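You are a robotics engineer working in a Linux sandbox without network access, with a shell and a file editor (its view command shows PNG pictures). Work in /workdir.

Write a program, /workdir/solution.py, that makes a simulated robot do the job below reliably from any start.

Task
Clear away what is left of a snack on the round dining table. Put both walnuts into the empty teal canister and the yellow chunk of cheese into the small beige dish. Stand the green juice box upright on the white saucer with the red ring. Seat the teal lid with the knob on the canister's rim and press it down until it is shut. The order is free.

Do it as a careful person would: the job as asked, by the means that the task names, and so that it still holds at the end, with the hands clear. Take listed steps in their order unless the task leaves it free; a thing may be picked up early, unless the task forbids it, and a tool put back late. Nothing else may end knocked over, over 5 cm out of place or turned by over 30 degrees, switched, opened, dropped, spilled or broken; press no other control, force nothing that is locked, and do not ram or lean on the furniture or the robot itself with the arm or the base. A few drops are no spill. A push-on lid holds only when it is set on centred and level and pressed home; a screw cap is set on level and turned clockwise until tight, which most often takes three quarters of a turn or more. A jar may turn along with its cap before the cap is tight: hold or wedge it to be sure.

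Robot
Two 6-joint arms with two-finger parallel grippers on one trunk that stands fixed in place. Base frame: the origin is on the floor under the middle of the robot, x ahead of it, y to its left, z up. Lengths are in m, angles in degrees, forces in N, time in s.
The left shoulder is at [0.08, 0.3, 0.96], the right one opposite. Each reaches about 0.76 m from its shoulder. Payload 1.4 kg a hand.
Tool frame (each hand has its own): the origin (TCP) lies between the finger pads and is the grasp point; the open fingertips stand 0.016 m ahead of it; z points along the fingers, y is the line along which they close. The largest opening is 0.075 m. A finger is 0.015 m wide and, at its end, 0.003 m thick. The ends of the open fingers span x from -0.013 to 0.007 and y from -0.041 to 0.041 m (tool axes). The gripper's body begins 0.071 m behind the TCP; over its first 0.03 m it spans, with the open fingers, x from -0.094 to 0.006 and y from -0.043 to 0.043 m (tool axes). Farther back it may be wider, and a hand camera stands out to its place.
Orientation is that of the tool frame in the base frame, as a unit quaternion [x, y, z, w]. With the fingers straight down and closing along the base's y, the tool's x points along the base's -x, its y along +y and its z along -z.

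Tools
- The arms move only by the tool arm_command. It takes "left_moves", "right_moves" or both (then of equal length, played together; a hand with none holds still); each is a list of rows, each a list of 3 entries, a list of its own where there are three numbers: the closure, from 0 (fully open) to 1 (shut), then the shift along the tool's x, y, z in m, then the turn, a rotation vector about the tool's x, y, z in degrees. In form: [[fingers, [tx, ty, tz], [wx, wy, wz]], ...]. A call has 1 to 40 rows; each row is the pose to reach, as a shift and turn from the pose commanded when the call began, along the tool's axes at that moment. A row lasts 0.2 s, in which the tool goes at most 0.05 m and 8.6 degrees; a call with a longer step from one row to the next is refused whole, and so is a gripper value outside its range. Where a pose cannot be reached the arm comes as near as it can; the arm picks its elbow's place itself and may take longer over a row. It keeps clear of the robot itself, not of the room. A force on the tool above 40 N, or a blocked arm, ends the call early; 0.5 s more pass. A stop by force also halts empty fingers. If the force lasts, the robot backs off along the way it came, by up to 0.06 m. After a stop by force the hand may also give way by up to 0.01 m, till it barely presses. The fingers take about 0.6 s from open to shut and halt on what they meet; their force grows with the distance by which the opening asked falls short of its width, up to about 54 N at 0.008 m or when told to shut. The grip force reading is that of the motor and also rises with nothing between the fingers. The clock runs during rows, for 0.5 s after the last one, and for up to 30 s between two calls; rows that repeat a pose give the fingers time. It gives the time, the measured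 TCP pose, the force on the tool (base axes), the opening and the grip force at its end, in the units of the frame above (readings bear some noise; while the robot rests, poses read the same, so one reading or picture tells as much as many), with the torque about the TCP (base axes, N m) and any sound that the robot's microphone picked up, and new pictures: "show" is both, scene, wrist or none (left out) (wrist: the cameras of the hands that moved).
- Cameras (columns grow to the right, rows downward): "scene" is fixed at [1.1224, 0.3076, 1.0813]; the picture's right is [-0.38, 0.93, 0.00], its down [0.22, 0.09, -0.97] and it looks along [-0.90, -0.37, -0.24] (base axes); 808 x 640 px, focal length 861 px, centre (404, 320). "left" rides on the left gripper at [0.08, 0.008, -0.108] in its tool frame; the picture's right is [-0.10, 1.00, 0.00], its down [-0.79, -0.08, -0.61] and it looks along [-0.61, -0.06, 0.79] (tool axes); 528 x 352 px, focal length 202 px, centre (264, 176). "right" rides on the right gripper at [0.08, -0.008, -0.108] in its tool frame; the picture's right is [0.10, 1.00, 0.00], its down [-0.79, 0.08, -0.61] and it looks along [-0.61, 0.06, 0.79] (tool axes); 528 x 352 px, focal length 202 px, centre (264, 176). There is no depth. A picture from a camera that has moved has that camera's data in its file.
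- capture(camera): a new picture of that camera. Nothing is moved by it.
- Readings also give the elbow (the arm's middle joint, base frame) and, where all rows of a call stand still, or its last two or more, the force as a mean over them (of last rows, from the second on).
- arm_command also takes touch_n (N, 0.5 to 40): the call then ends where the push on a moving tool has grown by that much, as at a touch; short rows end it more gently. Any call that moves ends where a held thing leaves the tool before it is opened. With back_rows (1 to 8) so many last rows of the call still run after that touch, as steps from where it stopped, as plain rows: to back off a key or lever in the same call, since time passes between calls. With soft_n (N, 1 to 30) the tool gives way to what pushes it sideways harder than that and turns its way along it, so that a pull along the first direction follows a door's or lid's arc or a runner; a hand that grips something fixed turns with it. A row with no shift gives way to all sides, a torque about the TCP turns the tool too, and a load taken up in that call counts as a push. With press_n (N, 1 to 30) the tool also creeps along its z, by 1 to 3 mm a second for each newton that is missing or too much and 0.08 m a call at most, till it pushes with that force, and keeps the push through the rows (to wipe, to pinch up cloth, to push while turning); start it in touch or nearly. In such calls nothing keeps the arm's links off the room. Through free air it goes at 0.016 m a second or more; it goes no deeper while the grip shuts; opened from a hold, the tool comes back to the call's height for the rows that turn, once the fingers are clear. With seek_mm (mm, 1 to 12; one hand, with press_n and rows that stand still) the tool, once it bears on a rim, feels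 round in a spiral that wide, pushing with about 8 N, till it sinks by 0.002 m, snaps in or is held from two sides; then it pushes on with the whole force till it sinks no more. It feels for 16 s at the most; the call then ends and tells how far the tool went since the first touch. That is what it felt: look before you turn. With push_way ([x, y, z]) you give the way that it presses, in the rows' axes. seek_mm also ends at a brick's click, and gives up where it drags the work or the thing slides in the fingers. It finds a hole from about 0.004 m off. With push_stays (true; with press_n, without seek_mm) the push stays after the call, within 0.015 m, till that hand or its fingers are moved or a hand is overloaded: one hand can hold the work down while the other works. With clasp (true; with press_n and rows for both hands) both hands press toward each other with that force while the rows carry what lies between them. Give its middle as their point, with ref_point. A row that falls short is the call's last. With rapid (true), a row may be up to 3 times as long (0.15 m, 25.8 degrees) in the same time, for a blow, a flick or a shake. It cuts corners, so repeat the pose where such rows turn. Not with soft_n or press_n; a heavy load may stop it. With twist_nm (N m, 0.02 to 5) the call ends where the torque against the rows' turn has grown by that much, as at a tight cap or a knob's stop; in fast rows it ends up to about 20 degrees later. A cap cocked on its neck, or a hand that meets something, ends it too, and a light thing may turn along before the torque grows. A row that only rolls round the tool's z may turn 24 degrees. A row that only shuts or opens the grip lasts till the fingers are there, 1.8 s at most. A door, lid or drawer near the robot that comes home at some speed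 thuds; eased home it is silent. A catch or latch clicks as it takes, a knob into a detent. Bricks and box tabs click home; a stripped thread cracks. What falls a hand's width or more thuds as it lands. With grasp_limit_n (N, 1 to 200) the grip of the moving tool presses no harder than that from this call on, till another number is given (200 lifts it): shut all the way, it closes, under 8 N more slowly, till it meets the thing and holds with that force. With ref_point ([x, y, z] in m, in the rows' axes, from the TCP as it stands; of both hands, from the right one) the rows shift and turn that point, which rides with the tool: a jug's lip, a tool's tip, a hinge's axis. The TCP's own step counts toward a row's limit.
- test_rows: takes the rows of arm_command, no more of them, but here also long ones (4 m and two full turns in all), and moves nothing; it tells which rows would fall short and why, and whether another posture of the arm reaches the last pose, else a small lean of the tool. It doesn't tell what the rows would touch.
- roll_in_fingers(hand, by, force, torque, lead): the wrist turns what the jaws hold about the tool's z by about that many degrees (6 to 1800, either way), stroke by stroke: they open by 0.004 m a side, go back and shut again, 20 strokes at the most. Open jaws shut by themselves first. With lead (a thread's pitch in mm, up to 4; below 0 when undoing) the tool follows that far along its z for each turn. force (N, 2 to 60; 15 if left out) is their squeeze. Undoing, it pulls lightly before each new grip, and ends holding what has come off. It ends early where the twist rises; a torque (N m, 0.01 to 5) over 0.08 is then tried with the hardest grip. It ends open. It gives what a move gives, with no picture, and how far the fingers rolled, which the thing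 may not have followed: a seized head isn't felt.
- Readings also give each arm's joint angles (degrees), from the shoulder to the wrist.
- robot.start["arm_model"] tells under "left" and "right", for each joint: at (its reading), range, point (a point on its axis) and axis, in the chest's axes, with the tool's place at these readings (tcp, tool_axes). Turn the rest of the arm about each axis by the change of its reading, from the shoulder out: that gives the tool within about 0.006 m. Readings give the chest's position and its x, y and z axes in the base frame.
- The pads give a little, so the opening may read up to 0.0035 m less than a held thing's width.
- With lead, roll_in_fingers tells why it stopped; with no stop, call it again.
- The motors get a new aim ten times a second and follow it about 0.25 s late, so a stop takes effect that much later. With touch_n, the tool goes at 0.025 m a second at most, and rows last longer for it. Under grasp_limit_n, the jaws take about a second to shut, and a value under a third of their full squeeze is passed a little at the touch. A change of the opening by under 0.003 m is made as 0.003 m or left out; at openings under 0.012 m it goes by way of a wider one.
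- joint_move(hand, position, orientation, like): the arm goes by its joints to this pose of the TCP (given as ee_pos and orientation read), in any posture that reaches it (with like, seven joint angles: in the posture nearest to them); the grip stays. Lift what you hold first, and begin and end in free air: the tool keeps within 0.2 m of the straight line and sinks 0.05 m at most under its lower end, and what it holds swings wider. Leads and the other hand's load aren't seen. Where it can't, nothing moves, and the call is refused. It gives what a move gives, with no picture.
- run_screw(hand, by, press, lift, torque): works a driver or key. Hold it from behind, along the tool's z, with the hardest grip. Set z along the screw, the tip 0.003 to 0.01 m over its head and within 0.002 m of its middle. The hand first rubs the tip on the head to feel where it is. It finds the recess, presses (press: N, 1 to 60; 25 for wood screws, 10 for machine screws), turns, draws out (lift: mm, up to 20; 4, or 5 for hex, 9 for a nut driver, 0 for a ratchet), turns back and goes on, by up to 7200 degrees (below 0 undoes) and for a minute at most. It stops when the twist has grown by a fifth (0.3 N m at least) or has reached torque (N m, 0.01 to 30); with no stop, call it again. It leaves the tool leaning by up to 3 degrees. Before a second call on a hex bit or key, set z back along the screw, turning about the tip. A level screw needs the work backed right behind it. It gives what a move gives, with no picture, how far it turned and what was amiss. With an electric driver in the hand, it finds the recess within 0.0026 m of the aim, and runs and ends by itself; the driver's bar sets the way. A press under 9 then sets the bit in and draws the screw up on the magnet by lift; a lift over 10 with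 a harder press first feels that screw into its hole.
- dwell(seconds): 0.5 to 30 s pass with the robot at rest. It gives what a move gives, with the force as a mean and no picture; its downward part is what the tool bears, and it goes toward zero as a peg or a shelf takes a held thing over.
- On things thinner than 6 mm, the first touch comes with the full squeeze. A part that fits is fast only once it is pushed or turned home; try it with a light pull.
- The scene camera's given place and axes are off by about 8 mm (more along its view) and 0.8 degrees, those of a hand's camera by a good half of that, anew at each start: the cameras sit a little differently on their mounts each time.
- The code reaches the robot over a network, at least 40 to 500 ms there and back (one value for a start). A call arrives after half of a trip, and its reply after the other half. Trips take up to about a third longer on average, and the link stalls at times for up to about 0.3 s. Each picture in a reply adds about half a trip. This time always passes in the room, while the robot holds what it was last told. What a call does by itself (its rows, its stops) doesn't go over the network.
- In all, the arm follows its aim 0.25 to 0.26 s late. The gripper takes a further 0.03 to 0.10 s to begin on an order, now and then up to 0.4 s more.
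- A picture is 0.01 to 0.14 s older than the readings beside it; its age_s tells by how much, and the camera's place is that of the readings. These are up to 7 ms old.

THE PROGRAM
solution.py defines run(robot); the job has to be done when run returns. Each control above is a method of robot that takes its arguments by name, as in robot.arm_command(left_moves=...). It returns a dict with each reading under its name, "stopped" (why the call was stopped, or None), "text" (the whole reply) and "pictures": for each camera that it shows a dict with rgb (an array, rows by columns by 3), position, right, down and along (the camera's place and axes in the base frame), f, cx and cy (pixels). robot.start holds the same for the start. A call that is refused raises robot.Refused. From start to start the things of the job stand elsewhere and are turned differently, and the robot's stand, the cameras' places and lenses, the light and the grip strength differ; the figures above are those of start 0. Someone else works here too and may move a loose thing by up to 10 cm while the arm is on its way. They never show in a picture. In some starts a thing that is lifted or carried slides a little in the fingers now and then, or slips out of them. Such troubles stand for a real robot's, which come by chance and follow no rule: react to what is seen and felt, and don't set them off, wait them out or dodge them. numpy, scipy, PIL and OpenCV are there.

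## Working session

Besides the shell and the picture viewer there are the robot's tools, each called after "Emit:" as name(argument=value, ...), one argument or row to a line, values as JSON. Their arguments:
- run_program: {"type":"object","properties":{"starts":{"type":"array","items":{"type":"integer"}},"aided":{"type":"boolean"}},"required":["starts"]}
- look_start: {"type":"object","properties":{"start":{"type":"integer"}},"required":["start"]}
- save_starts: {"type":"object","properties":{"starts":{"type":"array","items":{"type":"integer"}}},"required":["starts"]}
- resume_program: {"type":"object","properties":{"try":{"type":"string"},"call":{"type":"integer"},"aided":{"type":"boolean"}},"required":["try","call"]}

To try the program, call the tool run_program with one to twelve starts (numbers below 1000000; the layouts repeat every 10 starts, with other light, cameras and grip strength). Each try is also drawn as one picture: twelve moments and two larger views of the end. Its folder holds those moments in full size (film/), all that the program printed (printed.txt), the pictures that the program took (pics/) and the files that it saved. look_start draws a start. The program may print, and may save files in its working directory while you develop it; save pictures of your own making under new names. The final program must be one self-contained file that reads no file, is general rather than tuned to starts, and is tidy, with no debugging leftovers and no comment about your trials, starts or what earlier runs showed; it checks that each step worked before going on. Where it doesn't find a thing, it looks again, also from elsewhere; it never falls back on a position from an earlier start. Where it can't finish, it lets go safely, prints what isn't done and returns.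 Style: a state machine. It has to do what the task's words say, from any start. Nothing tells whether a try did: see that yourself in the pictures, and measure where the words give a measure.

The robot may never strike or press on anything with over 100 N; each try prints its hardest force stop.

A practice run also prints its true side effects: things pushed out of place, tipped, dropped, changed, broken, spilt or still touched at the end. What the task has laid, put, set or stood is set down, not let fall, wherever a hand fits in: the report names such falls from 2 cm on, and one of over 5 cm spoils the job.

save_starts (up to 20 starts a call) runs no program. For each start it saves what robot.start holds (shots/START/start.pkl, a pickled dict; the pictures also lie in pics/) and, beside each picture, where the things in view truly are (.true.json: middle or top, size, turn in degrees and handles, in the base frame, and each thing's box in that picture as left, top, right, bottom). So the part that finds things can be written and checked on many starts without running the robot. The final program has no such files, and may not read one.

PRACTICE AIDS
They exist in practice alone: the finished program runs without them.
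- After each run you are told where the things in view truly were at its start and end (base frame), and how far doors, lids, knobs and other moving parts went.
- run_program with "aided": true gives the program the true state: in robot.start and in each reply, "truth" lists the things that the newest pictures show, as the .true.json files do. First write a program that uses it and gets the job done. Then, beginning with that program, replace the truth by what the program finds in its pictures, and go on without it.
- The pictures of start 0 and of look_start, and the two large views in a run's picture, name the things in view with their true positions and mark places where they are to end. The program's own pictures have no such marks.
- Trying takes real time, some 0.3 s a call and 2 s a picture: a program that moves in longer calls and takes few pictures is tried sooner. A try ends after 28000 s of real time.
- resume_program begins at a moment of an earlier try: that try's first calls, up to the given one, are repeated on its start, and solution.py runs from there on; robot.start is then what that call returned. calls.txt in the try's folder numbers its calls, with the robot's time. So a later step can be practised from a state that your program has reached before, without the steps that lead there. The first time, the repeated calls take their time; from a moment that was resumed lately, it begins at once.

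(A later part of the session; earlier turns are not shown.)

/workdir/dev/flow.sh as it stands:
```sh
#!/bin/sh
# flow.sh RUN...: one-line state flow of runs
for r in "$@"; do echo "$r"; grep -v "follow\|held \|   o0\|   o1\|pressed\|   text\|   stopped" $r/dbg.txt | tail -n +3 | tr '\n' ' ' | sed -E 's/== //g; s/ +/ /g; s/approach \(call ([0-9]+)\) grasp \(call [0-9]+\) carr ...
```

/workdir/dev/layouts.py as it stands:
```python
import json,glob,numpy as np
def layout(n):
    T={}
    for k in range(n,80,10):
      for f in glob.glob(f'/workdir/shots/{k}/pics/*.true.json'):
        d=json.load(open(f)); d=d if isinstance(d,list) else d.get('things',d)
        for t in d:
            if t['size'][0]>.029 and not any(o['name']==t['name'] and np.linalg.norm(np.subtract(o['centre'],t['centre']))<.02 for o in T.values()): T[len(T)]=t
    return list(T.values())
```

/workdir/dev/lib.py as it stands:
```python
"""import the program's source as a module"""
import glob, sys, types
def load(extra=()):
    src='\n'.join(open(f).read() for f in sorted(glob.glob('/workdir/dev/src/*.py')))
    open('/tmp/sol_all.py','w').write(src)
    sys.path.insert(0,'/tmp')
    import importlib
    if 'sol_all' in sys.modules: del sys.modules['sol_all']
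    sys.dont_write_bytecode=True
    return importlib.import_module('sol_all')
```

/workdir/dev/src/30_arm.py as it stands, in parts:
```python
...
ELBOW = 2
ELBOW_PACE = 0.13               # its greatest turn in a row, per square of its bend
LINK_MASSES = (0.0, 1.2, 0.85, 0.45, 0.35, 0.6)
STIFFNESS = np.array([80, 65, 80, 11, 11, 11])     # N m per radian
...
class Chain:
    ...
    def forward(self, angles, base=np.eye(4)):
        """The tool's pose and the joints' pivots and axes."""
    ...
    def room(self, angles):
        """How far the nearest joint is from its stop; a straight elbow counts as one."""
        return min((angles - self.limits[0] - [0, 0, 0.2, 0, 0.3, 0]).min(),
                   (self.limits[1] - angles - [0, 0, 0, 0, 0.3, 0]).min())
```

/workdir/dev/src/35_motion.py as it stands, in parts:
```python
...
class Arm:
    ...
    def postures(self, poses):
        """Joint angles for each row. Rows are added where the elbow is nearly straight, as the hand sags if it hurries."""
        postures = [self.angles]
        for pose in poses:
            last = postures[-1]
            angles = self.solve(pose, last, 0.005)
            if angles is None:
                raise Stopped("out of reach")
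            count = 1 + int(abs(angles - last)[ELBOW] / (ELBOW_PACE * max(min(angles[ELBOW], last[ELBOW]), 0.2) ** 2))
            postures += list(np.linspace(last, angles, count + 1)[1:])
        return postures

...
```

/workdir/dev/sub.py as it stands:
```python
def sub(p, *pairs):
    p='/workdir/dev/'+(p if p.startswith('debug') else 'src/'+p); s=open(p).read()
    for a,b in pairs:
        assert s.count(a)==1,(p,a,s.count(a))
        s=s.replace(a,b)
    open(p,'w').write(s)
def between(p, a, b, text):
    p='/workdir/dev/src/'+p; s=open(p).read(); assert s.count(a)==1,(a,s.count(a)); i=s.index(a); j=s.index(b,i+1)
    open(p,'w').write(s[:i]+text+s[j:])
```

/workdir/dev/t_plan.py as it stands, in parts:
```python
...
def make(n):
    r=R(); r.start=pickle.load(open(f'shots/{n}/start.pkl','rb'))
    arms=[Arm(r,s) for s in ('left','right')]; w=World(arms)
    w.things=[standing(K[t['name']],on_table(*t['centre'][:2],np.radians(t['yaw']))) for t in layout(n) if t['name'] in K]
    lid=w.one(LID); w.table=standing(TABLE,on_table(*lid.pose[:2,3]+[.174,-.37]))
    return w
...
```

```bash
cd /workdir; cat > /tmp/a.py <<'EOF'
import sys; sys.path.insert(0,'/workdir/dev')
from t_plan import *
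w=make(8); c=w.arms[0].chain
for e in range(0,60,5):
    q=np.radians([0,50,e,50,90,0]); p=c.forward(q)[1]; print(e,round(np.linalg.norm(p[3]-p[1])*1e3,1),end=' | ')
EOF
python /tmp/a.py; W=700 sh dev/flow.sh runs/016_start101
```

```text
0 512.6 | 5 514.8 | 10 516.0 | 15 516.2 | 20 515.5 | 25 513.8 | 30 511.1 | 35 507.4 | 40 502.8 | 45 497.2 | 50 490.7 | 55 483.2 | runs/016_start101
walnut[59.7 2.3] left y-1 t32 c3.86 AGCS@47 ck juice box[ 41. -15.1] left y-49 t32 c1.93 AGCS@72 ck walnut[37.6 12.2] left y55 t10 c2.34 AGCS@98 ck cheese[ 46.8 -38.4] right y-25 t18 c2.63 AGCS@121 ck lid[62.9 28. ] left y-15 t32 c1.94 AGCS@147 press@170 ck choose@179 verify@179 choose@192 finish@192 
```

```bash
cd /workdir/dev; cat > /tmp/e.py <<'EOF'
from sub import *
sub('30_arm.py',("ELBOW_PACE = 0.13               # its greatest turn in a row, per square of its bend\n",
"STRAIGHT_ELBOW = 0.24           # its reading where the arm is stretched\nLEAST_BEND = 0.14\nELBOW_PACE = 0.45               # its greatest turn in a row, per square of its bend\n"),
("""        return min((angles - self.limits[0] - [0, 0, 0.2, 0, 0.3, 0]).min(),
                   (self.limits[1] - angles - [0, 0, 0, 0, 0.3, 0]).min())
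""","""        to_stops = np.minimum(angles - self.limits[0], self.limits[1] - angles) - [0, 0, 0, 0, 0.3, 0]
        return min(to_stops.min(), angles[ELBOW] - STRAIGHT_ELBOW - LEAST_BEND)
"""))
sub('35_motion.py',("""            count = 1 + int(abs(angles - last)[ELBOW] / (ELBOW_PACE * max(min(angles[ELBOW], last[ELBOW]), 0.2) ** 2))
""","""            bend = max(min(angles[ELBOW], last[ELBOW]) - STRAIGHT_ELBOW, LEAST_BEND)
            count = 1 + int(abs(angles - last)[ELBOW] / (ELBOW_PACE * bend ** 2))
"""))
EOF
PYTHONPATH=. python /tmp/e.py; cd ..; (python dev/t_plan.py 0 1 2 3 4 > /tmp/a.txt &); sleep 1; python dev/t_plan.py 5 6 7 8 9 > /tmp/b.txt; sleep 8; cat /tmp/a.txt /tmp/b.txt | cut -c1-150
```

```text
0 walnut     [0.42 0.07] left pick yaw 55 tilt 39 room 0.33 c 3.47 | place yaw -15 tilt 25 z 0.855 room 0.82 c 1.30  2.2s
0 walnut [ 0.63 -0.09] NONE 1.3s [0, 35]
0 cheese     [ 0.5  -0.25] right pick yaw -5 tilt 0 room 0.44 c 1.77 | place yaw 0 tilt 0 z 0.781 room 0.64 c 1.21  0.5s
0 juice box  [ 0.39 -0.2 ] right pick yaw -15 tilt 10 room 0.64 c 0.92 | place yaw 45 tilt 10 z 0.818 room 0.68 c 0.87  0.7s
0 lid        [0.59 0.25] left pick yaw -15 tilt 18 room 0.48 c 0.93 | place yaw -15 tilt 18 z 0.906 room 0.54 c 0.89  1.9s
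1 walnut     [0.38 0.12] left pick yaw 51 tilt 10 room 0.69 c 1.16 | place yaw -15 tilt 25 z 0.855 room 0.47 c 1.18  3.5s
1 walnut     [0.6  0.03] left pick yaw 6 tilt 32 room 0.53 c 2.61 | place yaw -15 tilt 25 z 0.855 room 0.47 c 1.30  1.8s
1 cheese     [ 0.47 -0.38] right pick yaw -25 tilt 18 room 1.02 c 1.28 | place yaw -0 tilt 18 z 0.782 room 1.00 c 1.35  1.0s
1 juice box  [ 0.41 -0.15] left pick yaw -50 tilt 32 room 0.55 c 1.07 | place yaw -45 tilt 32 z 0.818 room 1.02 c 0.87  0.5s
1 lid        [0.63 0.28] left pick yaw -15 tilt 32 room 0.75 c 1.07 | place yaw -15 tilt 32 z 0.906 room 0.74 c 0.87  2.0s
2 walnut     [0.41 0.11] right pick yaw 59 tilt 18 room 0.52 c 1.74 | place yaw 30 tilt 39 z 0.860 room 0.58 c 1.29  3.1s
2 walnut     [ 0.53 -0.15] right pick yaw 79 tilt 18 room 0.63 c 1.10 | place yaw 30 tilt 39 z 0.860 room 0.58 c 1.26  2.6s
2 cheese     [ 0.55 -0.29] right pick yaw -48 tilt 10 room 0.48 c 1.06 | place yaw -15 tilt 10 z 0.782 room 0.88 c 1.16  0.6s
2 juice box  [ 0.4  -0.21] right pick yaw 35 tilt 18 room 0.82 c 0.89 | place yaw 45 tilt 18 z 0.818 room 0.84 c 0.88  0.9s
2 lid        [0.63 0.21] left pick yaw -15 tilt 32 room 0.71 c 1.06 | place yaw -30 tilt 32 z 0.905 room 0.76 c 0.87  1.8s
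3 walnut     [0.35 0.15] left pick yaw -96 tilt 0 room 0.84 c 1.69 | place yaw -15 tilt 25 z 0.855 room 0.87 c 1.15  2.8s
3 walnut     [0.64 0.03] left pick yaw -20 tilt 39 room 0.64 c 1.97 | place yaw -15 tilt 25 z 0.855 room 0.87 c 1.30  1.8s
3 cheese     [ 0.41 -0.35] right pick yaw 77 tilt 10 room 0.61 c 1.20 | place yaw 30 tilt 10 z 0.782 room 0.97 c 1.16  1.0s
3 juice box  [ 0.43 -0.21] right pick yaw 61 tilt 18 room 0.69 c 0.98 | place yaw 45 tilt 18 z 0.818 room 0.72 c 0.87  1.0s
3 lid        [0.59 0.32] left pick yaw -15 tilt 18 room 0.50 c 0.93 | place yaw -15 tilt 18 z 0.906 room 0.60 c 0.87  1.9s
4 walnut     [0.38 0.1 ] left pick yaw 32 tilt 45 room 0.48 c 3.02 | place yaw -15 tilt 25 z 0.855 room 0.85 c 1.30  2.3s
4 walnut     [ 0.58 -0.11] left pick yaw -63 tilt 45 room 0.53 c 4.22 | place yaw -15 tilt 25 z 0.855 room 0.85 c 1.21  2.0s
4 cheese [ 0.52 -0.21] NONE 0.2s [0, 0]
4 juice box  [ 0.49 -0.15] right pick yaw -35 tilt 18 room 0.49 c 1.07 | place yaw 30 tilt 18 z 0.818 room 0.85 c 0.87  0.6s
4 lid        [0.59 0.25] left pick yaw -15 tilt 25 room 0.78 c 0.95 | place yaw -15 tilt 25 z 0.906 room 0.77 c 0.87  1.7s
5 walnut     [0.45 0.23] left pick yaw 30 tilt 10 room 0.84 c 1.81 | place yaw -15 tilt 25 z 0.855 room 0.69 c 1.17  2.3s
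5 walnut     [ 0.56 -0.08] left pick yaw -52 tilt 39 room 0.46 c 2.44 | place yaw -15 tilt 25 z 0.855 room 0.69 c 1.21  2.3s
5 cheese     [ 0.39 -0.24] right pick yaw -50 tilt 45 room 0.49 c 2.15 | place yaw -15 tilt 45 z 0.781 room 0.49 c 1.28  0.6s
5 juice box  [ 0.49 -0.25] right pick yaw -27 tilt 18 room 0.66 c 0.93 | place yaw 30 tilt 18 z 0.818 room 0.84 c 0.87  0.6s
5 lid        [0.59 0.25] left pick yaw -0 tilt 25 room 0.79 c 0.94 | place yaw -15 tilt 25 z 0.906 room 0.61 c 0.87  1.9s
6 walnut     [0.33 0.15] left pick yaw 37 tilt 45 room 0.46 c 3.11 | place yaw -15 tilt 10 z 0.855 room 0.58 c 1.13  2.4s
6 walnut     [ 0.54 -0.09] left pick yaw -34 tilt 32 room 0.61 c 1.58 | place yaw -15 tilt 10 z 0.855 room 0.58 c 1.13  2.8s
6 cheese     [ 0.39 -0.3 ] right pick yaw 49 tilt 10 room 0.93 c 0.98 | place yaw 15 tilt 10 z 0.781 room 0.84 c 1.16  0.8s
6 juice box  [ 0.32 -0.11] left pick yaw -31 tilt 18 room 0.54 c 0.93 | place yaw -45 tilt 18 z 0.818 room 0.88 c 0.87  0.6s
6 lid        [0.56 0.28] left pick yaw -30 tilt 18 room 0.75 c 0.91 | place yaw -15 tilt 18 z 0.906 room 0.66 c 0.87  2.3s
7 walnut     [0.4 0.1] left pick yaw -83 tilt 0 room 0.68 c 2.34 | place yaw -15 tilt 25 z 0.855 room 0.83 c 1.15  2.4s
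7 walnut     [0.52 0.02] left pick yaw -35 tilt 18 room 0.49 c 1.34 | place yaw -15 tilt 25 z 0.855 room 0.83 c 1.30  2.5s
7 cheese     [ 0.49 -0.41] right pick yaw 37 tilt 18 room 0.80 c 1.01 | place yaw 30 tilt 18 z 0.782 room 0.76 c 1.18  0.9s
7 juice box  [ 0.46 -0.3 ] right pick yaw -79 tilt 10 room 0.44 c 1.23 | place yaw 45 tilt 10 z 0.818 room 0.68 c 0.87  0.6s
7 lid        [0.59 0.25] left pick yaw -45 tilt 25 room 0.65 c 1.20 | place yaw -15 tilt 25 z 0.906 room 0.75 c 0.87  2.1s
8 walnut     [0.33 0.05] left pick yaw 36 tilt 10 room 0.71 c 1.16 | place yaw -15 tilt 18 z 0.850 room 0.65 c 1.13  3.6s
8 walnut     [0.6  0.06] left pick yaw 3 tilt 32 room 0.48 c 1.79 | place yaw -15 tilt 25 z 0.855 room 0.84 c 1.21  1.9s
8 cheese     [ 0.39 -0.33] right pick yaw -32 tilt 10 room 0.96 c 0.91 | place yaw 15 tilt 10 z 0.782 room 0.84 c 1.16  0.8s
8 juice box  [ 0.46 -0.22] right pick yaw -6 tilt 18 room 0.75 c 0.89 | place yaw 30 tilt 18 z 0.818 room 0.86 c 0.87  0.6s
8 lid        [0.59 0.25] left pick yaw -15 tilt 25 room 0.78 c 0.94 | place yaw -15 tilt 25 z 0.906 room 0.75 c 0.87  2.0s
9 walnut     [0.41 0.07] left pick yaw -13 tilt 32 room 1.01 c 1.34 | place yaw -30 tilt 32 z 0.855 room 0.68 c 1.24  2.8s
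9 walnut     [ 0.57 -0.1 ] right pick yaw 15 tilt 25 room 0.72 c 1.54 | place yaw 30 tilt 39 z 0.860 room 0.51 c 1.37  2.1s
9 cheese     [ 0.55 -0.27] right pick yaw -84 tilt 0 room 0.35 c 1.45 | place yaw 0 tilt 0 z 0.781 room 0.69 c 1.21  0.8s
9 juice box  [ 0.46 -0.22] right pick yaw 90 tilt 25 room 0.46 c 1.33 | place yaw 30 tilt 25 z 0.818 room 1.02 c 0.87  0.8s
9 lid        [0.63 0.21] left pick yaw -15 tilt 32 room 0.71 c 1.06 | place yaw -30 tilt 32 z 0.905 room 0.68 c 0.87  1.5s
```

```bash
cd /workdir; cat dev/build.sh; wc -l dev/src/*; ls runs 2>/dev/null | tail; ls
```

```text
#!/bin/sh
# build.sh [dbg [fault probability]]: concatenate the source into solution.py
cd /workdir
cat dev/src/*.py > solution.py
[ "$1" = dbg ] && sed "s/^FAULT = 0.0/FAULT = ${2:-0.0}/" dev/debug.py >> solution.py
python -c "compile(open('solution.py').read(),'solution.py','exec')"
  138 dev/src/00_head.py
  121 dev/src/10_shapes.py
  445 dev/src/20_vision.py
   94 dev/src/30_arm.py
  140 dev/src/35_motion.py
  242 dev/src/40_world.py
  300 dev/src/50_plan.py
  448 dev/src/60_task.py
 1928 total
016_start111
017_start108
018_start108
019_start108
020_start108
021_start108
022_start108
023_start108
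024_start108
025_start108
dev
pics
runs
shots
solution.py
start0
```

```bash
cd /workdir; sh dev/build.sh dbg; cat dev/src/00_head.py dev/src/10_shapes.py dev/src/30_arm.py dev/src/35_motion.py
```

```text
"""Clear a snack from the round dining table with two arms.

The walnuts go into the canister, the cheese into the dish, the juice box onto
the saucer, and the lid is pressed onto the canister.

The hand cameras find the things by fitting their outlines. The same outlines,
with the table's edge and the fingers, calibrate each arm and camera while the
robot works. A state machine picks one job at a time, looks before it grips and
before it lets go, and checks each result.
"""

from contextlib import suppress
from copy import copy
from dataclasses import dataclass, field, replace
from enum import Enum, auto
from functools import cache
from itertools import pairwise, product

import cv2
import numpy as np
from scipy.optimize import least_squares
from scipy.spatial.transform import Rotation

TABLE_Z = 0.74
TABLE_RADIUS = 0.49
FULL_GAP = 0.075
UP = np.array([0.0, 0.0, 1.0])
EYE = np.eye(3)


# ---------------------------------------------------------------- geometry

def cross(a, b):
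    """Cross product along the last axis; quicker than numpy's on small arrays."""
    return a[..., [1, 2, 0]] * b[..., [2, 0, 1]] - a[..., [2, 0, 1]] * b[..., [1, 2, 0]]


def turn(vector):
    """Rotation matrix of a rotation vector."""
    return cv2.Rodrigues(np.asarray(vector, float))[0]


def turn_vector(matrix):
    return Rotation.from_matrix(matrix).as_rotvec()


def make_pose(position, rotation=EYE):
    pose = np.eye(4)
    pose[:3, :3], pose[:3, 3] = rotation, position
    return pose


def inverse(pose):
    return make_pose(-pose[:3, :3].T @ pose[:3, 3], pose[:3, :3].T)


def transform(pose, points):
    return points @ pose[:3, :3].T + pose[:3, 3]


def shifted(pose, shift):
    return make_pose(pose[:3, 3] + shift, pose[:3, :3])


def nudged(pose, step):
    """The pose after a shift and a turn about its own origin, both in base axes."""
    return make_pose(pose[:3, 3] + step[:3], turn(step[3:]) @ pose[:3, :3])


def step_between(start, end):
    return np.r_[end[:3, 3] - start[:3, 3], turn_vector(end[:3, :3] @ start[:3, :3].T)]


def on_table(x, y, yaw=0.0):
    return make_pose([x, y, TABLE_Z], turn(UP * yaw))


def tool_pose(position, yaw, tilt):
    """Fingers down, leaning forward by tilt and facing along yaw."""
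    fingers_down = np.diag([-1.0, 1.0, -1.0])
    return make_pose(position, turn(UP * yaw) @ turn([0, -tilt, 0]) @ fingers_down)


def yaw_of(pose):
    """Heading of a tool or thing, taken from its level y axis."""
    return np.arctan2(-pose[0, 1], pose[1, 1])


def heading(yaw):
    return np.array([np.cos(yaw), np.sin(yaw), 0.0])


def lean_of(pose):
    """Angle between a thing's own z axis and the vertical."""
    return np.arccos(np.clip(pose[2, 2], -1, 1))


def wrapped(angle, period=2 * np.pi):
    return (angle + period / 2) % period - period / 2


def flat_distance(a, b):
    return np.linalg.norm(a[:2, 3] - b[:2, 3])


def line(start, end, pace):
    """Poses from one to another, easing in and out, at most a pace or 6 degrees apart."""
    step = step_between(start, end)
    count = 1 + int(1.6 * max(np.linalg.norm(step[:3]) / pace, np.linalg.norm(step[3:]) / np.radians(6), 1))
    return [nudged(start, step * (1 - np.cos(np.pi * k / count)) / 2) for k in range(1, count + 1)]


def lathe(profile, count=48):
    """Points of a body of revolution, from (radius, height) pairs."""
    angle = np.linspace(0, 2 * np.pi, count, endpoint=False)
    return np.vstack([np.c_[r * np.cos(angle), r * np.sin(angle), np.full(count, z)]
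                      for r, z in profile])


def ball(count=240):
    index = np.arange(count) + 0.5
    z = 1 - 2 * index / count
    angle = index * np.pi * (3 - np.sqrt(5))
    return np.c_[np.sqrt(1 - z * z) * np.cos(angle), np.sqrt(1 - z * z) * np.sin(angle), z]


def rounded_box(size, radius):
    """A box with rounded edges that stands on z = 0."""
    unit = ball()
    return unit * radius + np.sign(unit) * (np.array(size) / 2 - radius) + UP * size[2] / 2


def lattice(low, high, spacing):
    """Points that fill a box."""
    axes = [np.linspace(a, b, int(np.ceil((b - a) / spacing)) + 1) for a, b in zip(low, high)]
    return np.array(list(product(*axes)))


# ------------------------------------------------------------------ shapes

PRINT_ROWS = 45


@dataclass(eq=False)
class Part:
    """A convex piece of a thing whose outline shows against its surroundings."""
    points: np.ndarray
    colour: str
    roughness: float = 0.0004   # how far the real outline may stray from this one
    halo: float = 0.0           # pixels by which its edge seems to lie farther out
    facing: np.ndarray = None   # outward normal, where it is a flat patch


@dataclass(eq=False)
class Kind:
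    """A sort of thing. Its frame has its origin under its middle, where it stands."""
    name: str
    parts: list
    fill: str               # colour of the pixels inside the first part's outline
    solids: list            # upright prisms round it: half length, half width, rounding, height
    clarity: float          # share of its outline that has to show as an edge for it to be found
    period: float = 0.0     # turn after which it looks the same; 0 where it is round
    floor: float = None     # height at which it bears what is put in or on it
    grip: tuple = None      # where the fingers take it, and its widths along x and y there
    squeeze: float = 0.0
    mass: float = 0.0

    @property
    def radius(self):
        return max(np.hypot(a, b) + rounding for a, b, rounding, _ in self.solids)

    @property
    def height(self):
        return max(solid[3] for solid in self.solids)

    def points(self):
        return np.vstack([part.points for part in self.parts])


def carton_parts():
    """The juice box: its bulging body, its cap and the white labels on its narrow sides."""
    corners = np.array(list(product((-1, 1), repeat=2)))
    body = np.vstack([np.c_[corners * half, np.full(4, z)] for half, z in
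                      (((0.0226, 0.0172), 0.0), ((0.0236, 0.0182), 0.05), ((0.0238, 0.0180), 0.104))])
    labels = [Part(np.array([(0.0232 * side, y, z) for y in (-0.0158, 0.0158) for z in (0.002, 0.098)]),
                   "label", 0.001, facing=side * EYE[0]) for side in (1, -1)]
    return [Part(body, "green", 0.0008), Part(lathe([(0.0135, 0.111), (0.0135, 0.121)], 24), "green"), *labels]


def carton_sides():
    """A grid of points on each printed side of the juice box, with the side's outward normal."""
    heights = np.linspace(0.006, 0.094, PRINT_ROWS)
    for sign in (1, -1):
        yield np.array(list(product([0.0232 * sign], np.linspace(-0.013, 0.013, 14), heights))), sign * EYE[0]
        yield np.array(list(product(np.linspace(-0.019, 0.019, 20), [0.018 * sign], heights))), sign * EYE[1]


TABLE = Kind("table", [Part(lathe([(TABLE_RADIUS - 0.002, 0), (TABLE_RADIUS + 0.002, -0.007)], 180),
                            "wood", 0.003)], "wood", [(0, 0, TABLE_RADIUS, 0)], 0.0)
CANISTER = Kind("canister", [Part(lathe([(0.051, 0), (0.053, 0.002), (0.053, 0.1345)], 64), "teal"),
                             Part(lathe([(0.0514, 0.1345)], 64), "steel", 0.0006)],
                "tin", [(0, 0, 0.053, 0.135)], 0.45)
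SAUCER = Kind("saucer", [Part(lathe([(0.068, 0.0162)], 64), "pale", halo=0.5)],
              "pale", [(0, 0, 0.068, 0.018)], 0.55, floor=0.004)
DISH = Kind("dish", [Part(lathe([(0.036, 0.0308)]), "pale", halo=0.3)],
            "beige", [(0, 0, 0.036, 0.031)], 0.65, floor=0.0105)
# The glass ornaments hardly show, so each doily stands for what is on it.
DOILY = Kind("doily", [Part(lathe([(0.058, 0.002)]), "pale", 0.004)], "pale", [(0, 0, 0.055, 0.09)], 0.45)
JUICE = Kind("juice box", carton_parts(), "carton", [(0.024, 0.019, 0, 0.11), (0, 0, 0.014, 0.121)], 0.42, np.pi,
             grip=((0, 0, 0.074), 0.048, 0.037), squeeze=12, mass=0.2)
LID = Kind("lid", [Part(lathe([(0.0558, 0), (0.0558, 0.015), (0.050, 0.020), (0.03, 0.024)], 64), "teal"),
                   Part(ball() * [0.011, 0.011, 0.006] + UP * 0.038, "nut")],
           "teal", [(0, 0, 0.056, 0.025), (0, 0, 0.011, 0.044)], 0.5,
           grip=((0, 0, 0.045), 0.022, 0.022), squeeze=40, mass=0.05)
CHEESE = Kind("cheese", [Part(rounded_box([0.034, 0.0305, 0.0408], 0.005), "yellow")],
              "yellow", [(0.013, 0.011, 0.004, 0.041)], 0.6, np.pi,
              grip=((0, 0, 0.031), 0.034, 0.030), squeeze=4, mass=0.04)
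WALNUT = Kind("walnut", [Part(ball() * [0.0193, 0.0155, 0.0148] + UP * 0.0148, "nut", 0.0008)],
              "nut", [(0.004, 0, 0.016, 0.029)], 0.62, np.pi,
              grip=((0, 0, 0.0205), 0.039, 0.031), squeeze=20, mass=0.01)
SPOT = Kind("free place", [], "wood", [(0, 0, 0, 0)], 0.0, floor=0.0005)
KINDS = (CANISTER, JUICE, LID, SAUCER, CHEESE, WALNUT, DISH)
DESTINATIONS = {WALNUT: CANISTER, CHEESE: DISH, JUICE: SAUCER, LID: CANISTER}
LID_SEAT = 0.1205                   # height of the shut lid's lower edge
SAUCER_RING = (0.0595, 0.0135)      # radius and height of the red ring

PAD_MIDDLE = np.array([-0.003, 0.0, 0.0])      # in the tool frame
# A finger's outline as its hand's camera sees it: x, y beyond the inner face, z.
FINGER_OUTLINE = np.array([
    (0.0079, 0.0216, -0.050), (0.0077, 0.0135, -0.030), (0.0071, 0.0067, -0.012),
    (0.0067, 0.0023, 0.014), (0.0032, 0.0, 0.016), (-0.005, 0.0, 0.016),
    (-0.0188, 0.0, 0.0), (-0.0333, 0.0, -0.020)])
# A finger's sections: z, least x, greatest x, thickness.
FINGER_SECTIONS = np.array([
    (-0.070, -0.094, 0.010, 0.027), (-0.052, -0.094, 0.010, 0.025), (-0.041, -0.092, 0.009, 0.019),
    (-0.031, -0.052, 0.008, 0.014), (-0.020, -0.035, 0.008, 0.010), (0.0, -0.019, 0.007, 0.005),
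    (0.016, -0.005, 0.006, 0.002)])


@cache
def finger_points(gap, sign):
    """Points on the edges of one finger, in the tool frame."""
    points = []
    for z in np.linspace(-0.070, 0.016, 16):
        low, high, thick = (np.interp(z, FINGER_SECTIONS[:, 0], FINGER_SECTIONS[:, k]) for k in (1, 2, 3))
        for x in np.linspace(low, high, 2 + int((high - low) / 0.018)):
            points += [(x, gap / 2, z), (x, gap / 2 + thick, z)]
    return np.array(points) * [1, sign, 1]


def balls(points, radius):
    return np.c_[points, np.full(len(points), radius)]


# The rest of the hand as balls (x, y, z, radius): body, wrist, the camera's stalk and the camera.
HAND_BALLS = np.vstack([balls(lattice((-0.084, -0.034, -0.095), (-0.002, 0.034, -0.081), 0.018), 0.012),
                        balls(lattice((-0.044, 0, -0.17), (-0.044, 0, -0.12), 0.02), 0.035),
                        balls(lattice((0.0, 0, -0.113), (0.07, 0, -0.113), 0.015), 0.013),
                        balls([(0.086, 0, -0.114)], 0.026)])
# -------------------------------------------------------------------- arms

JOINTS = [0, 1, 3, 4, 5, 6]     # the readings also list a joint that these arms lack
ELBOW = 2
STRAIGHT_ELBOW = 0.24           # its reading where the arm is stretched
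LEAST_BEND = 0.14
ELBOW_PACE = 0.45               # its greatest turn in a row, per square of its bend
LINK_MASSES = (0.0, 1.2, 0.85, 0.45, 0.35, 0.6)
STIFFNESS = np.array([80, 65, 80, 11, 11, 11])     # N m per radian
FRICTION_LAG = np.radians([0.15, 0.55, 0.4, 0.32, 0.28, 0.3])
# An arm's errors: its base's pose, each joint's zero, gain and give under load, its camera's pose.
BASE, ZERO, GAIN, GIVE, MOUNT = (slice(6 * k, 6 * k + 6) for k in range(5))
ERROR_SPREAD = np.r_[[0.008] * 3, [0.008] * 3, [0.01, 0.02, 0.02, 0.04, 0.04, 0.04], [0.012] * 6,
                     [1e-5, 0.003, 0.003, 0.01, 0.01, 0.01], [0.006] * 3, [0.007] * 3]
# What that model leaves over in the hand's pose from one picture to the next.
WOBBLE_SPREAD = np.r_[[0.0008] * 3, [0.002] * 3]


class Chain:
    """Kinematics of one arm, as read and as it truly stands."""

    def __init__(self, start, side):
        model = start["arm_model"][side]
        chest = make_pose(start["chest position"], np.array(start["chest axes"]).T)
        self.home = np.radians(np.array(model["at"])[JOINTS])
        self.limits = np.radians(np.array(model["range"])[JOINTS]).T
        self.pivots = transform(chest, np.array(model["point"])[JOINTS])
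        self.axes = np.array(model["axis"])[JOINTS] @ chest[:3, :3].T
        self.axes /= np.linalg.norm(self.axes, axis=1, keepdims=True)
        self.home_tool = chest @ make_pose(model["tcp"], Rotation.from_matrix(np.array(model["tool_axes"]).T).as_matrix())
        self.errors = np.zeros(len(ERROR_SPREAD))
        self.payload = (0.0, np.zeros(3))       # mass, and its middle in the tool frame

    def forward(self, angles, base=np.eye(4)):
        """The tool's pose and the joints' pivots and axes."""
        rotation, shift = base[:3, :3], base[:3, 3]
        pivots, axes = np.empty((6, 3)), np.empty((6, 3))
        for k in range(6):
            pivots[k], axes[k] = rotation @ self.pivots[k] + shift, rotation @ self.axes[k]
            rotation = rotation @ turn(self.axes[k] * (angles[k] - self.home[k]))
            shift = pivots[k] - rotation @ self.pivots[k]
        return make_pose(shift, rotation) @ self.home_tool, pivots, axes

    def give(self, angles, press):
        """By how much the joints yield to the payload's weight, less a force with which it presses down."""
        mass, middle = self.payload
        tool, pivots, axes = self.forward(angles)
        return (cross(transform(tool, middle) - pivots, (press - 9.81 * mass) * UP) * axes).sum(axis=1) / STIFFNESS

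    def loads(self, angles):
        """Torque of the arm's and the payload's weight about each joint."""
        tool, pivots, axes = self.forward(angles)
        middles = (pivots + np.vstack([pivots[1:], tool[:3, 3]])) / 2
        middles = np.vstack([middles, transform(tool, self.payload[1])])
        masses = np.r_[LINK_MASSES, self.payload[0]][:, None]
        beyond = np.triu(np.ones((6, 7)))
        moments = beyond @ (masses * middles) - beyond @ masses * pivots
        return (cross(moments, -9.81 * UP) * axes).sum(axis=1)

    def true_forward(self, angles, loads=None):
        loads = self.loads(angles) if loads is None else loads
        shoulder = make_pose(self.pivots[0])
        base = nudged(shoulder, self.errors[BASE]) @ inverse(shoulder)
        errors = self.errors
        return self.forward(angles + errors[ZERO] + errors[GAIN] * (angles - self.home) + errors[GIVE] * loads, base)

    def solve(self, target, angles, true=True, slack=0.0):
        """Joint angles near the given ones that bring the tool to a pose, or within a slack of it; else None."""
        last, nearest = np.inf, None
        for _ in range(25):
            tool, pivots, axes = self.true_forward(angles) if true else self.forward(angles)
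            error = step_between(tool, target) * [1, 1, 1, 0.2, 0.2, 0.2]
            size = np.linalg.norm(error)
            if size < 3e-5:
                return angles
            if size > 0.97 * last:
                break
            last, nearest = size, angles
            slopes = np.c_[cross(axes, tool[:3, 3] - pivots), 0.2 * axes].T
            step = np.linalg.solve(slopes.T @ slopes + 2e-5 * np.eye(6), slopes.T @ error)
            angles = np.clip(angles + step * min(1.0, 0.5 / np.abs(step).max()), *self.limits)
        return nearest if last < slack else None

    def guess(self, target):
        """A posture to start from when solving for a pose that is far from the present one."""
        bearing = np.arctan2(*(target[:3, 3] - self.pivots[0])[1::-1])
        return np.clip([-bearing, 0.8, 1.4, 0.6, np.pi / 2, wrapped(yaw_of(target) - bearing)], *self.limits)

    def room(self, angles):
        """How far the nearest joint is from its stop; a straight elbow counts as one."""
        to_stops = np.minimum(angles - self.limits[0], self.limits[1] - angles) - [0, 0, 0, 0, 0.3, 0]
        return min(to_stops.min(), angles[ELBOW] - STRAIGHT_ELBOW - LEAST_BEND)


class Stopped(Exception):
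    """A move could not be made, or ended early."""


class Arm:
    """One arm with its gripper and camera."""

    def __init__(self, robot, side):
        self.robot, self.side = robot, side
        self.sign = 1 if side == "left" else -1
        self.chain = Chain(robot.start, side)
        self.closure = self.press = 0.0
        self.heard = ""
        self.wobble = np.zeros(6)
        self.read(robot.start)
        self.command = None     # the pose last commanded, where it is known
        picture = robot.start["pictures"][side]
        axes = Rotation.from_matrix(np.c_[picture["right"], picture["down"], picture["along"]]).as_matrix()
        self.mount = inverse(self.chain.forward(self.angles)[0]) @ make_pose(picture["position"], axes)
        self.mount_information = np.diag(ERROR_SPREAD[MOUNT] ** -2)

    def error_information(self):
        information = np.diag(ERROR_SPREAD ** -2)
        information[MOUNT, MOUNT] = self.mount_information
        return information

    def read(self, reply):
        """Take over a reply's readings; the tool's position refines the rounded joint angles."""
        angles = np.radians(np.array(reply[f"{self.side}_joint angles"])[JOINTS])
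        tool, pivots, axes = self.chain.forward(angles)
        slopes = cross(axes, tool[:3, 3] - pivots).T
        miss = np.array(reply[f"{self.side}_ee_pos"]) - tool[:3, 3]
        self.angles = angles + slopes.T @ np.linalg.solve(slopes @ slopes.T + 0.03 * EYE, miss)
        self.gap = reply[f"{self.side}_finger_gap"]
        self.force = np.array(reply[f"{self.side}_force"])
        self.heard += str(reply.get("heard") or "")

    def has_heard_snap(self):
        """Whether a catch has snapped shut and not popped open since."""
        return self.heard.rfind("snap") > self.heard.rfind("pop")

    @property
    def tool(self):
        """The best estimate of where the tool truly is."""
        return shifted(self.chain.true_forward(self.angles)[0], self.wobble[:3])

    def solve(self, target, angles=None, slack=0.0):
        return self.chain.solve(shifted(target, -self.wobble[:3]), self.angles if angles is None else angles, slack=slack)

    def send(self, rows, **options):
        try:
            reply = self.robot.arm_command(**{f"{self.side}_moves": rows}, **options)
        except self.robot.Refused as refusal:
            raise Stopped(str(refusal)) from refusal
        self.read(reply)
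        return reply

    def jump(self, angles):
        """Go through free air to a posture, which also makes the commanded pose known."""
        pose = self.chain.forward(angles)[0]
        try:
            reply = self.robot.joint_move(
                hand=self.side, position=pose[:3, 3].tolist(),
                orientation=Rotation.from_matrix(pose[:3, :3]).as_quat().tolist(),
                like=np.insert(np.degrees(angles), 2, 0.0).tolist())
        except self.robot.Refused as refusal:
            raise Stopped(str(refusal)) from refusal
        self.read(reply)
        self.command, self.press = None if reply["stopped"] else pose, 0.0
        if reply["stopped"]:
            raise Stopped(reply["stopped"])

    def slide(self, shift, speed=0.015):
        """Shift the tool in base axes from wherever it is commanded; for leaving a contact."""
        local = self.tool[:3, :3].T @ shift
        count = int(np.ceil(np.linalg.norm(shift) / speed))
        self.command, self.press = None, 0.0
        self.send([[self.closure, (local * k / count).tolist(), [0, 0, 0]] for k in range(1, count + 1)])

    def postures(self, poses):
        """Joint angles for each row. Rows are added where the elbow is nearly straight, as the hand sags if it hurries."""
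        postures = [self.angles]
        for pose in poses:
            last = postures[-1]
            angles = self.solve(pose, last, 0.005)
            if angles is None:
                raise Stopped("out of reach")
            bend = max(min(angles[ELBOW], last[ELBOW]) - STRAIGHT_ELBOW, LEAST_BEND)
            count = 1 + int(abs(angles - last)[ELBOW] / (ELBOW_PACE * bend ** 2))
            postures += list(np.linspace(last, angles, count + 1)[1:])
        return postures

    def follow(self, poses, press=0.0):
        """Pass through true poses, leading each joint by what load and friction hold back.

        The force with which the load is pressed straight down changes evenly to the given one.
        """
        if self.command is None:
            self.jump(self.angles)
        commanded = self.chain.solve(self.command, self.angles, true=False)
        lead = np.zeros(6) if commanded is None else commanded - self.angles + self.chain.give(self.angles, self.press)
        postures, commands = self.postures(poses), []
        for (last, angles), force in zip(pairwise(postures), np.linspace(self.press, press, len(postures))[1:]):
            change = angles - last
            # A joint that lags by more than is usual keeps its lead for a short way.
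            excess = np.clip(lead * np.sign(change) - FRICTION_LAG, 0, 3 * FRICTION_LAG)
            most = FRICTION_LAG + excess * np.exp(-np.abs(change) / 0.04)
            lead = np.clip(lead + np.sign(change) * np.maximum(np.abs(change) - 6e-4, 0) * 6, -most, most)
            commands.append(self.chain.forward(angles + lead - self.chain.give(angles, force))[0])
        self.press = press
        for first in range(0, len(commands), 40):
            rows = commands[first:first + 40]
            steps, self.command = [inverse(self.command) @ pose for pose in rows], None
            reply = self.send([[self.closure, step[:3, 3].tolist(), np.degrees(turn_vector(step[:3, :3])).tolist()]
                               for step in steps])
            if reply["stopped"]:
                raise Stopped(reply["stopped"])
            self.command = rows[-1]

    def settle(self, target, tolerance):
        """Correct what is left between the tool and a pose close by."""
        for _ in range(6):
            miss = step_between(self.tool, target)
            if np.linalg.norm(miss[:3]) < tolerance and np.linalg.norm(miss[3:]) < 0.015:
                break
            self.follow([target])

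    def set_fingers(self, gap, force=200.0, rows=1):
        """Move the fingers to an opening, pressing no harder than a force."""
        self.closure = float(np.clip(1 - gap / FULL_GAP, 0, 1))
        return self.send([[self.closure, [0, 0, 0], [0, 0, 0]]] * rows, grasp_limit_n=force)

    def photograph(self):
        """A picture taken at rest, and the arm's state for it."""
        self.read(self.robot.dwell(seconds=0.5))
        picture = self.robot.capture(camera=self.side)["pictures"][self.side]
        lens = Camera(None, picture["f"], np.array([picture["cx"], picture["cy"]]) - 0.5)
        return Shot(self, self.angles, self.chain.loads(self.angles), self.gap, lens), picture
```

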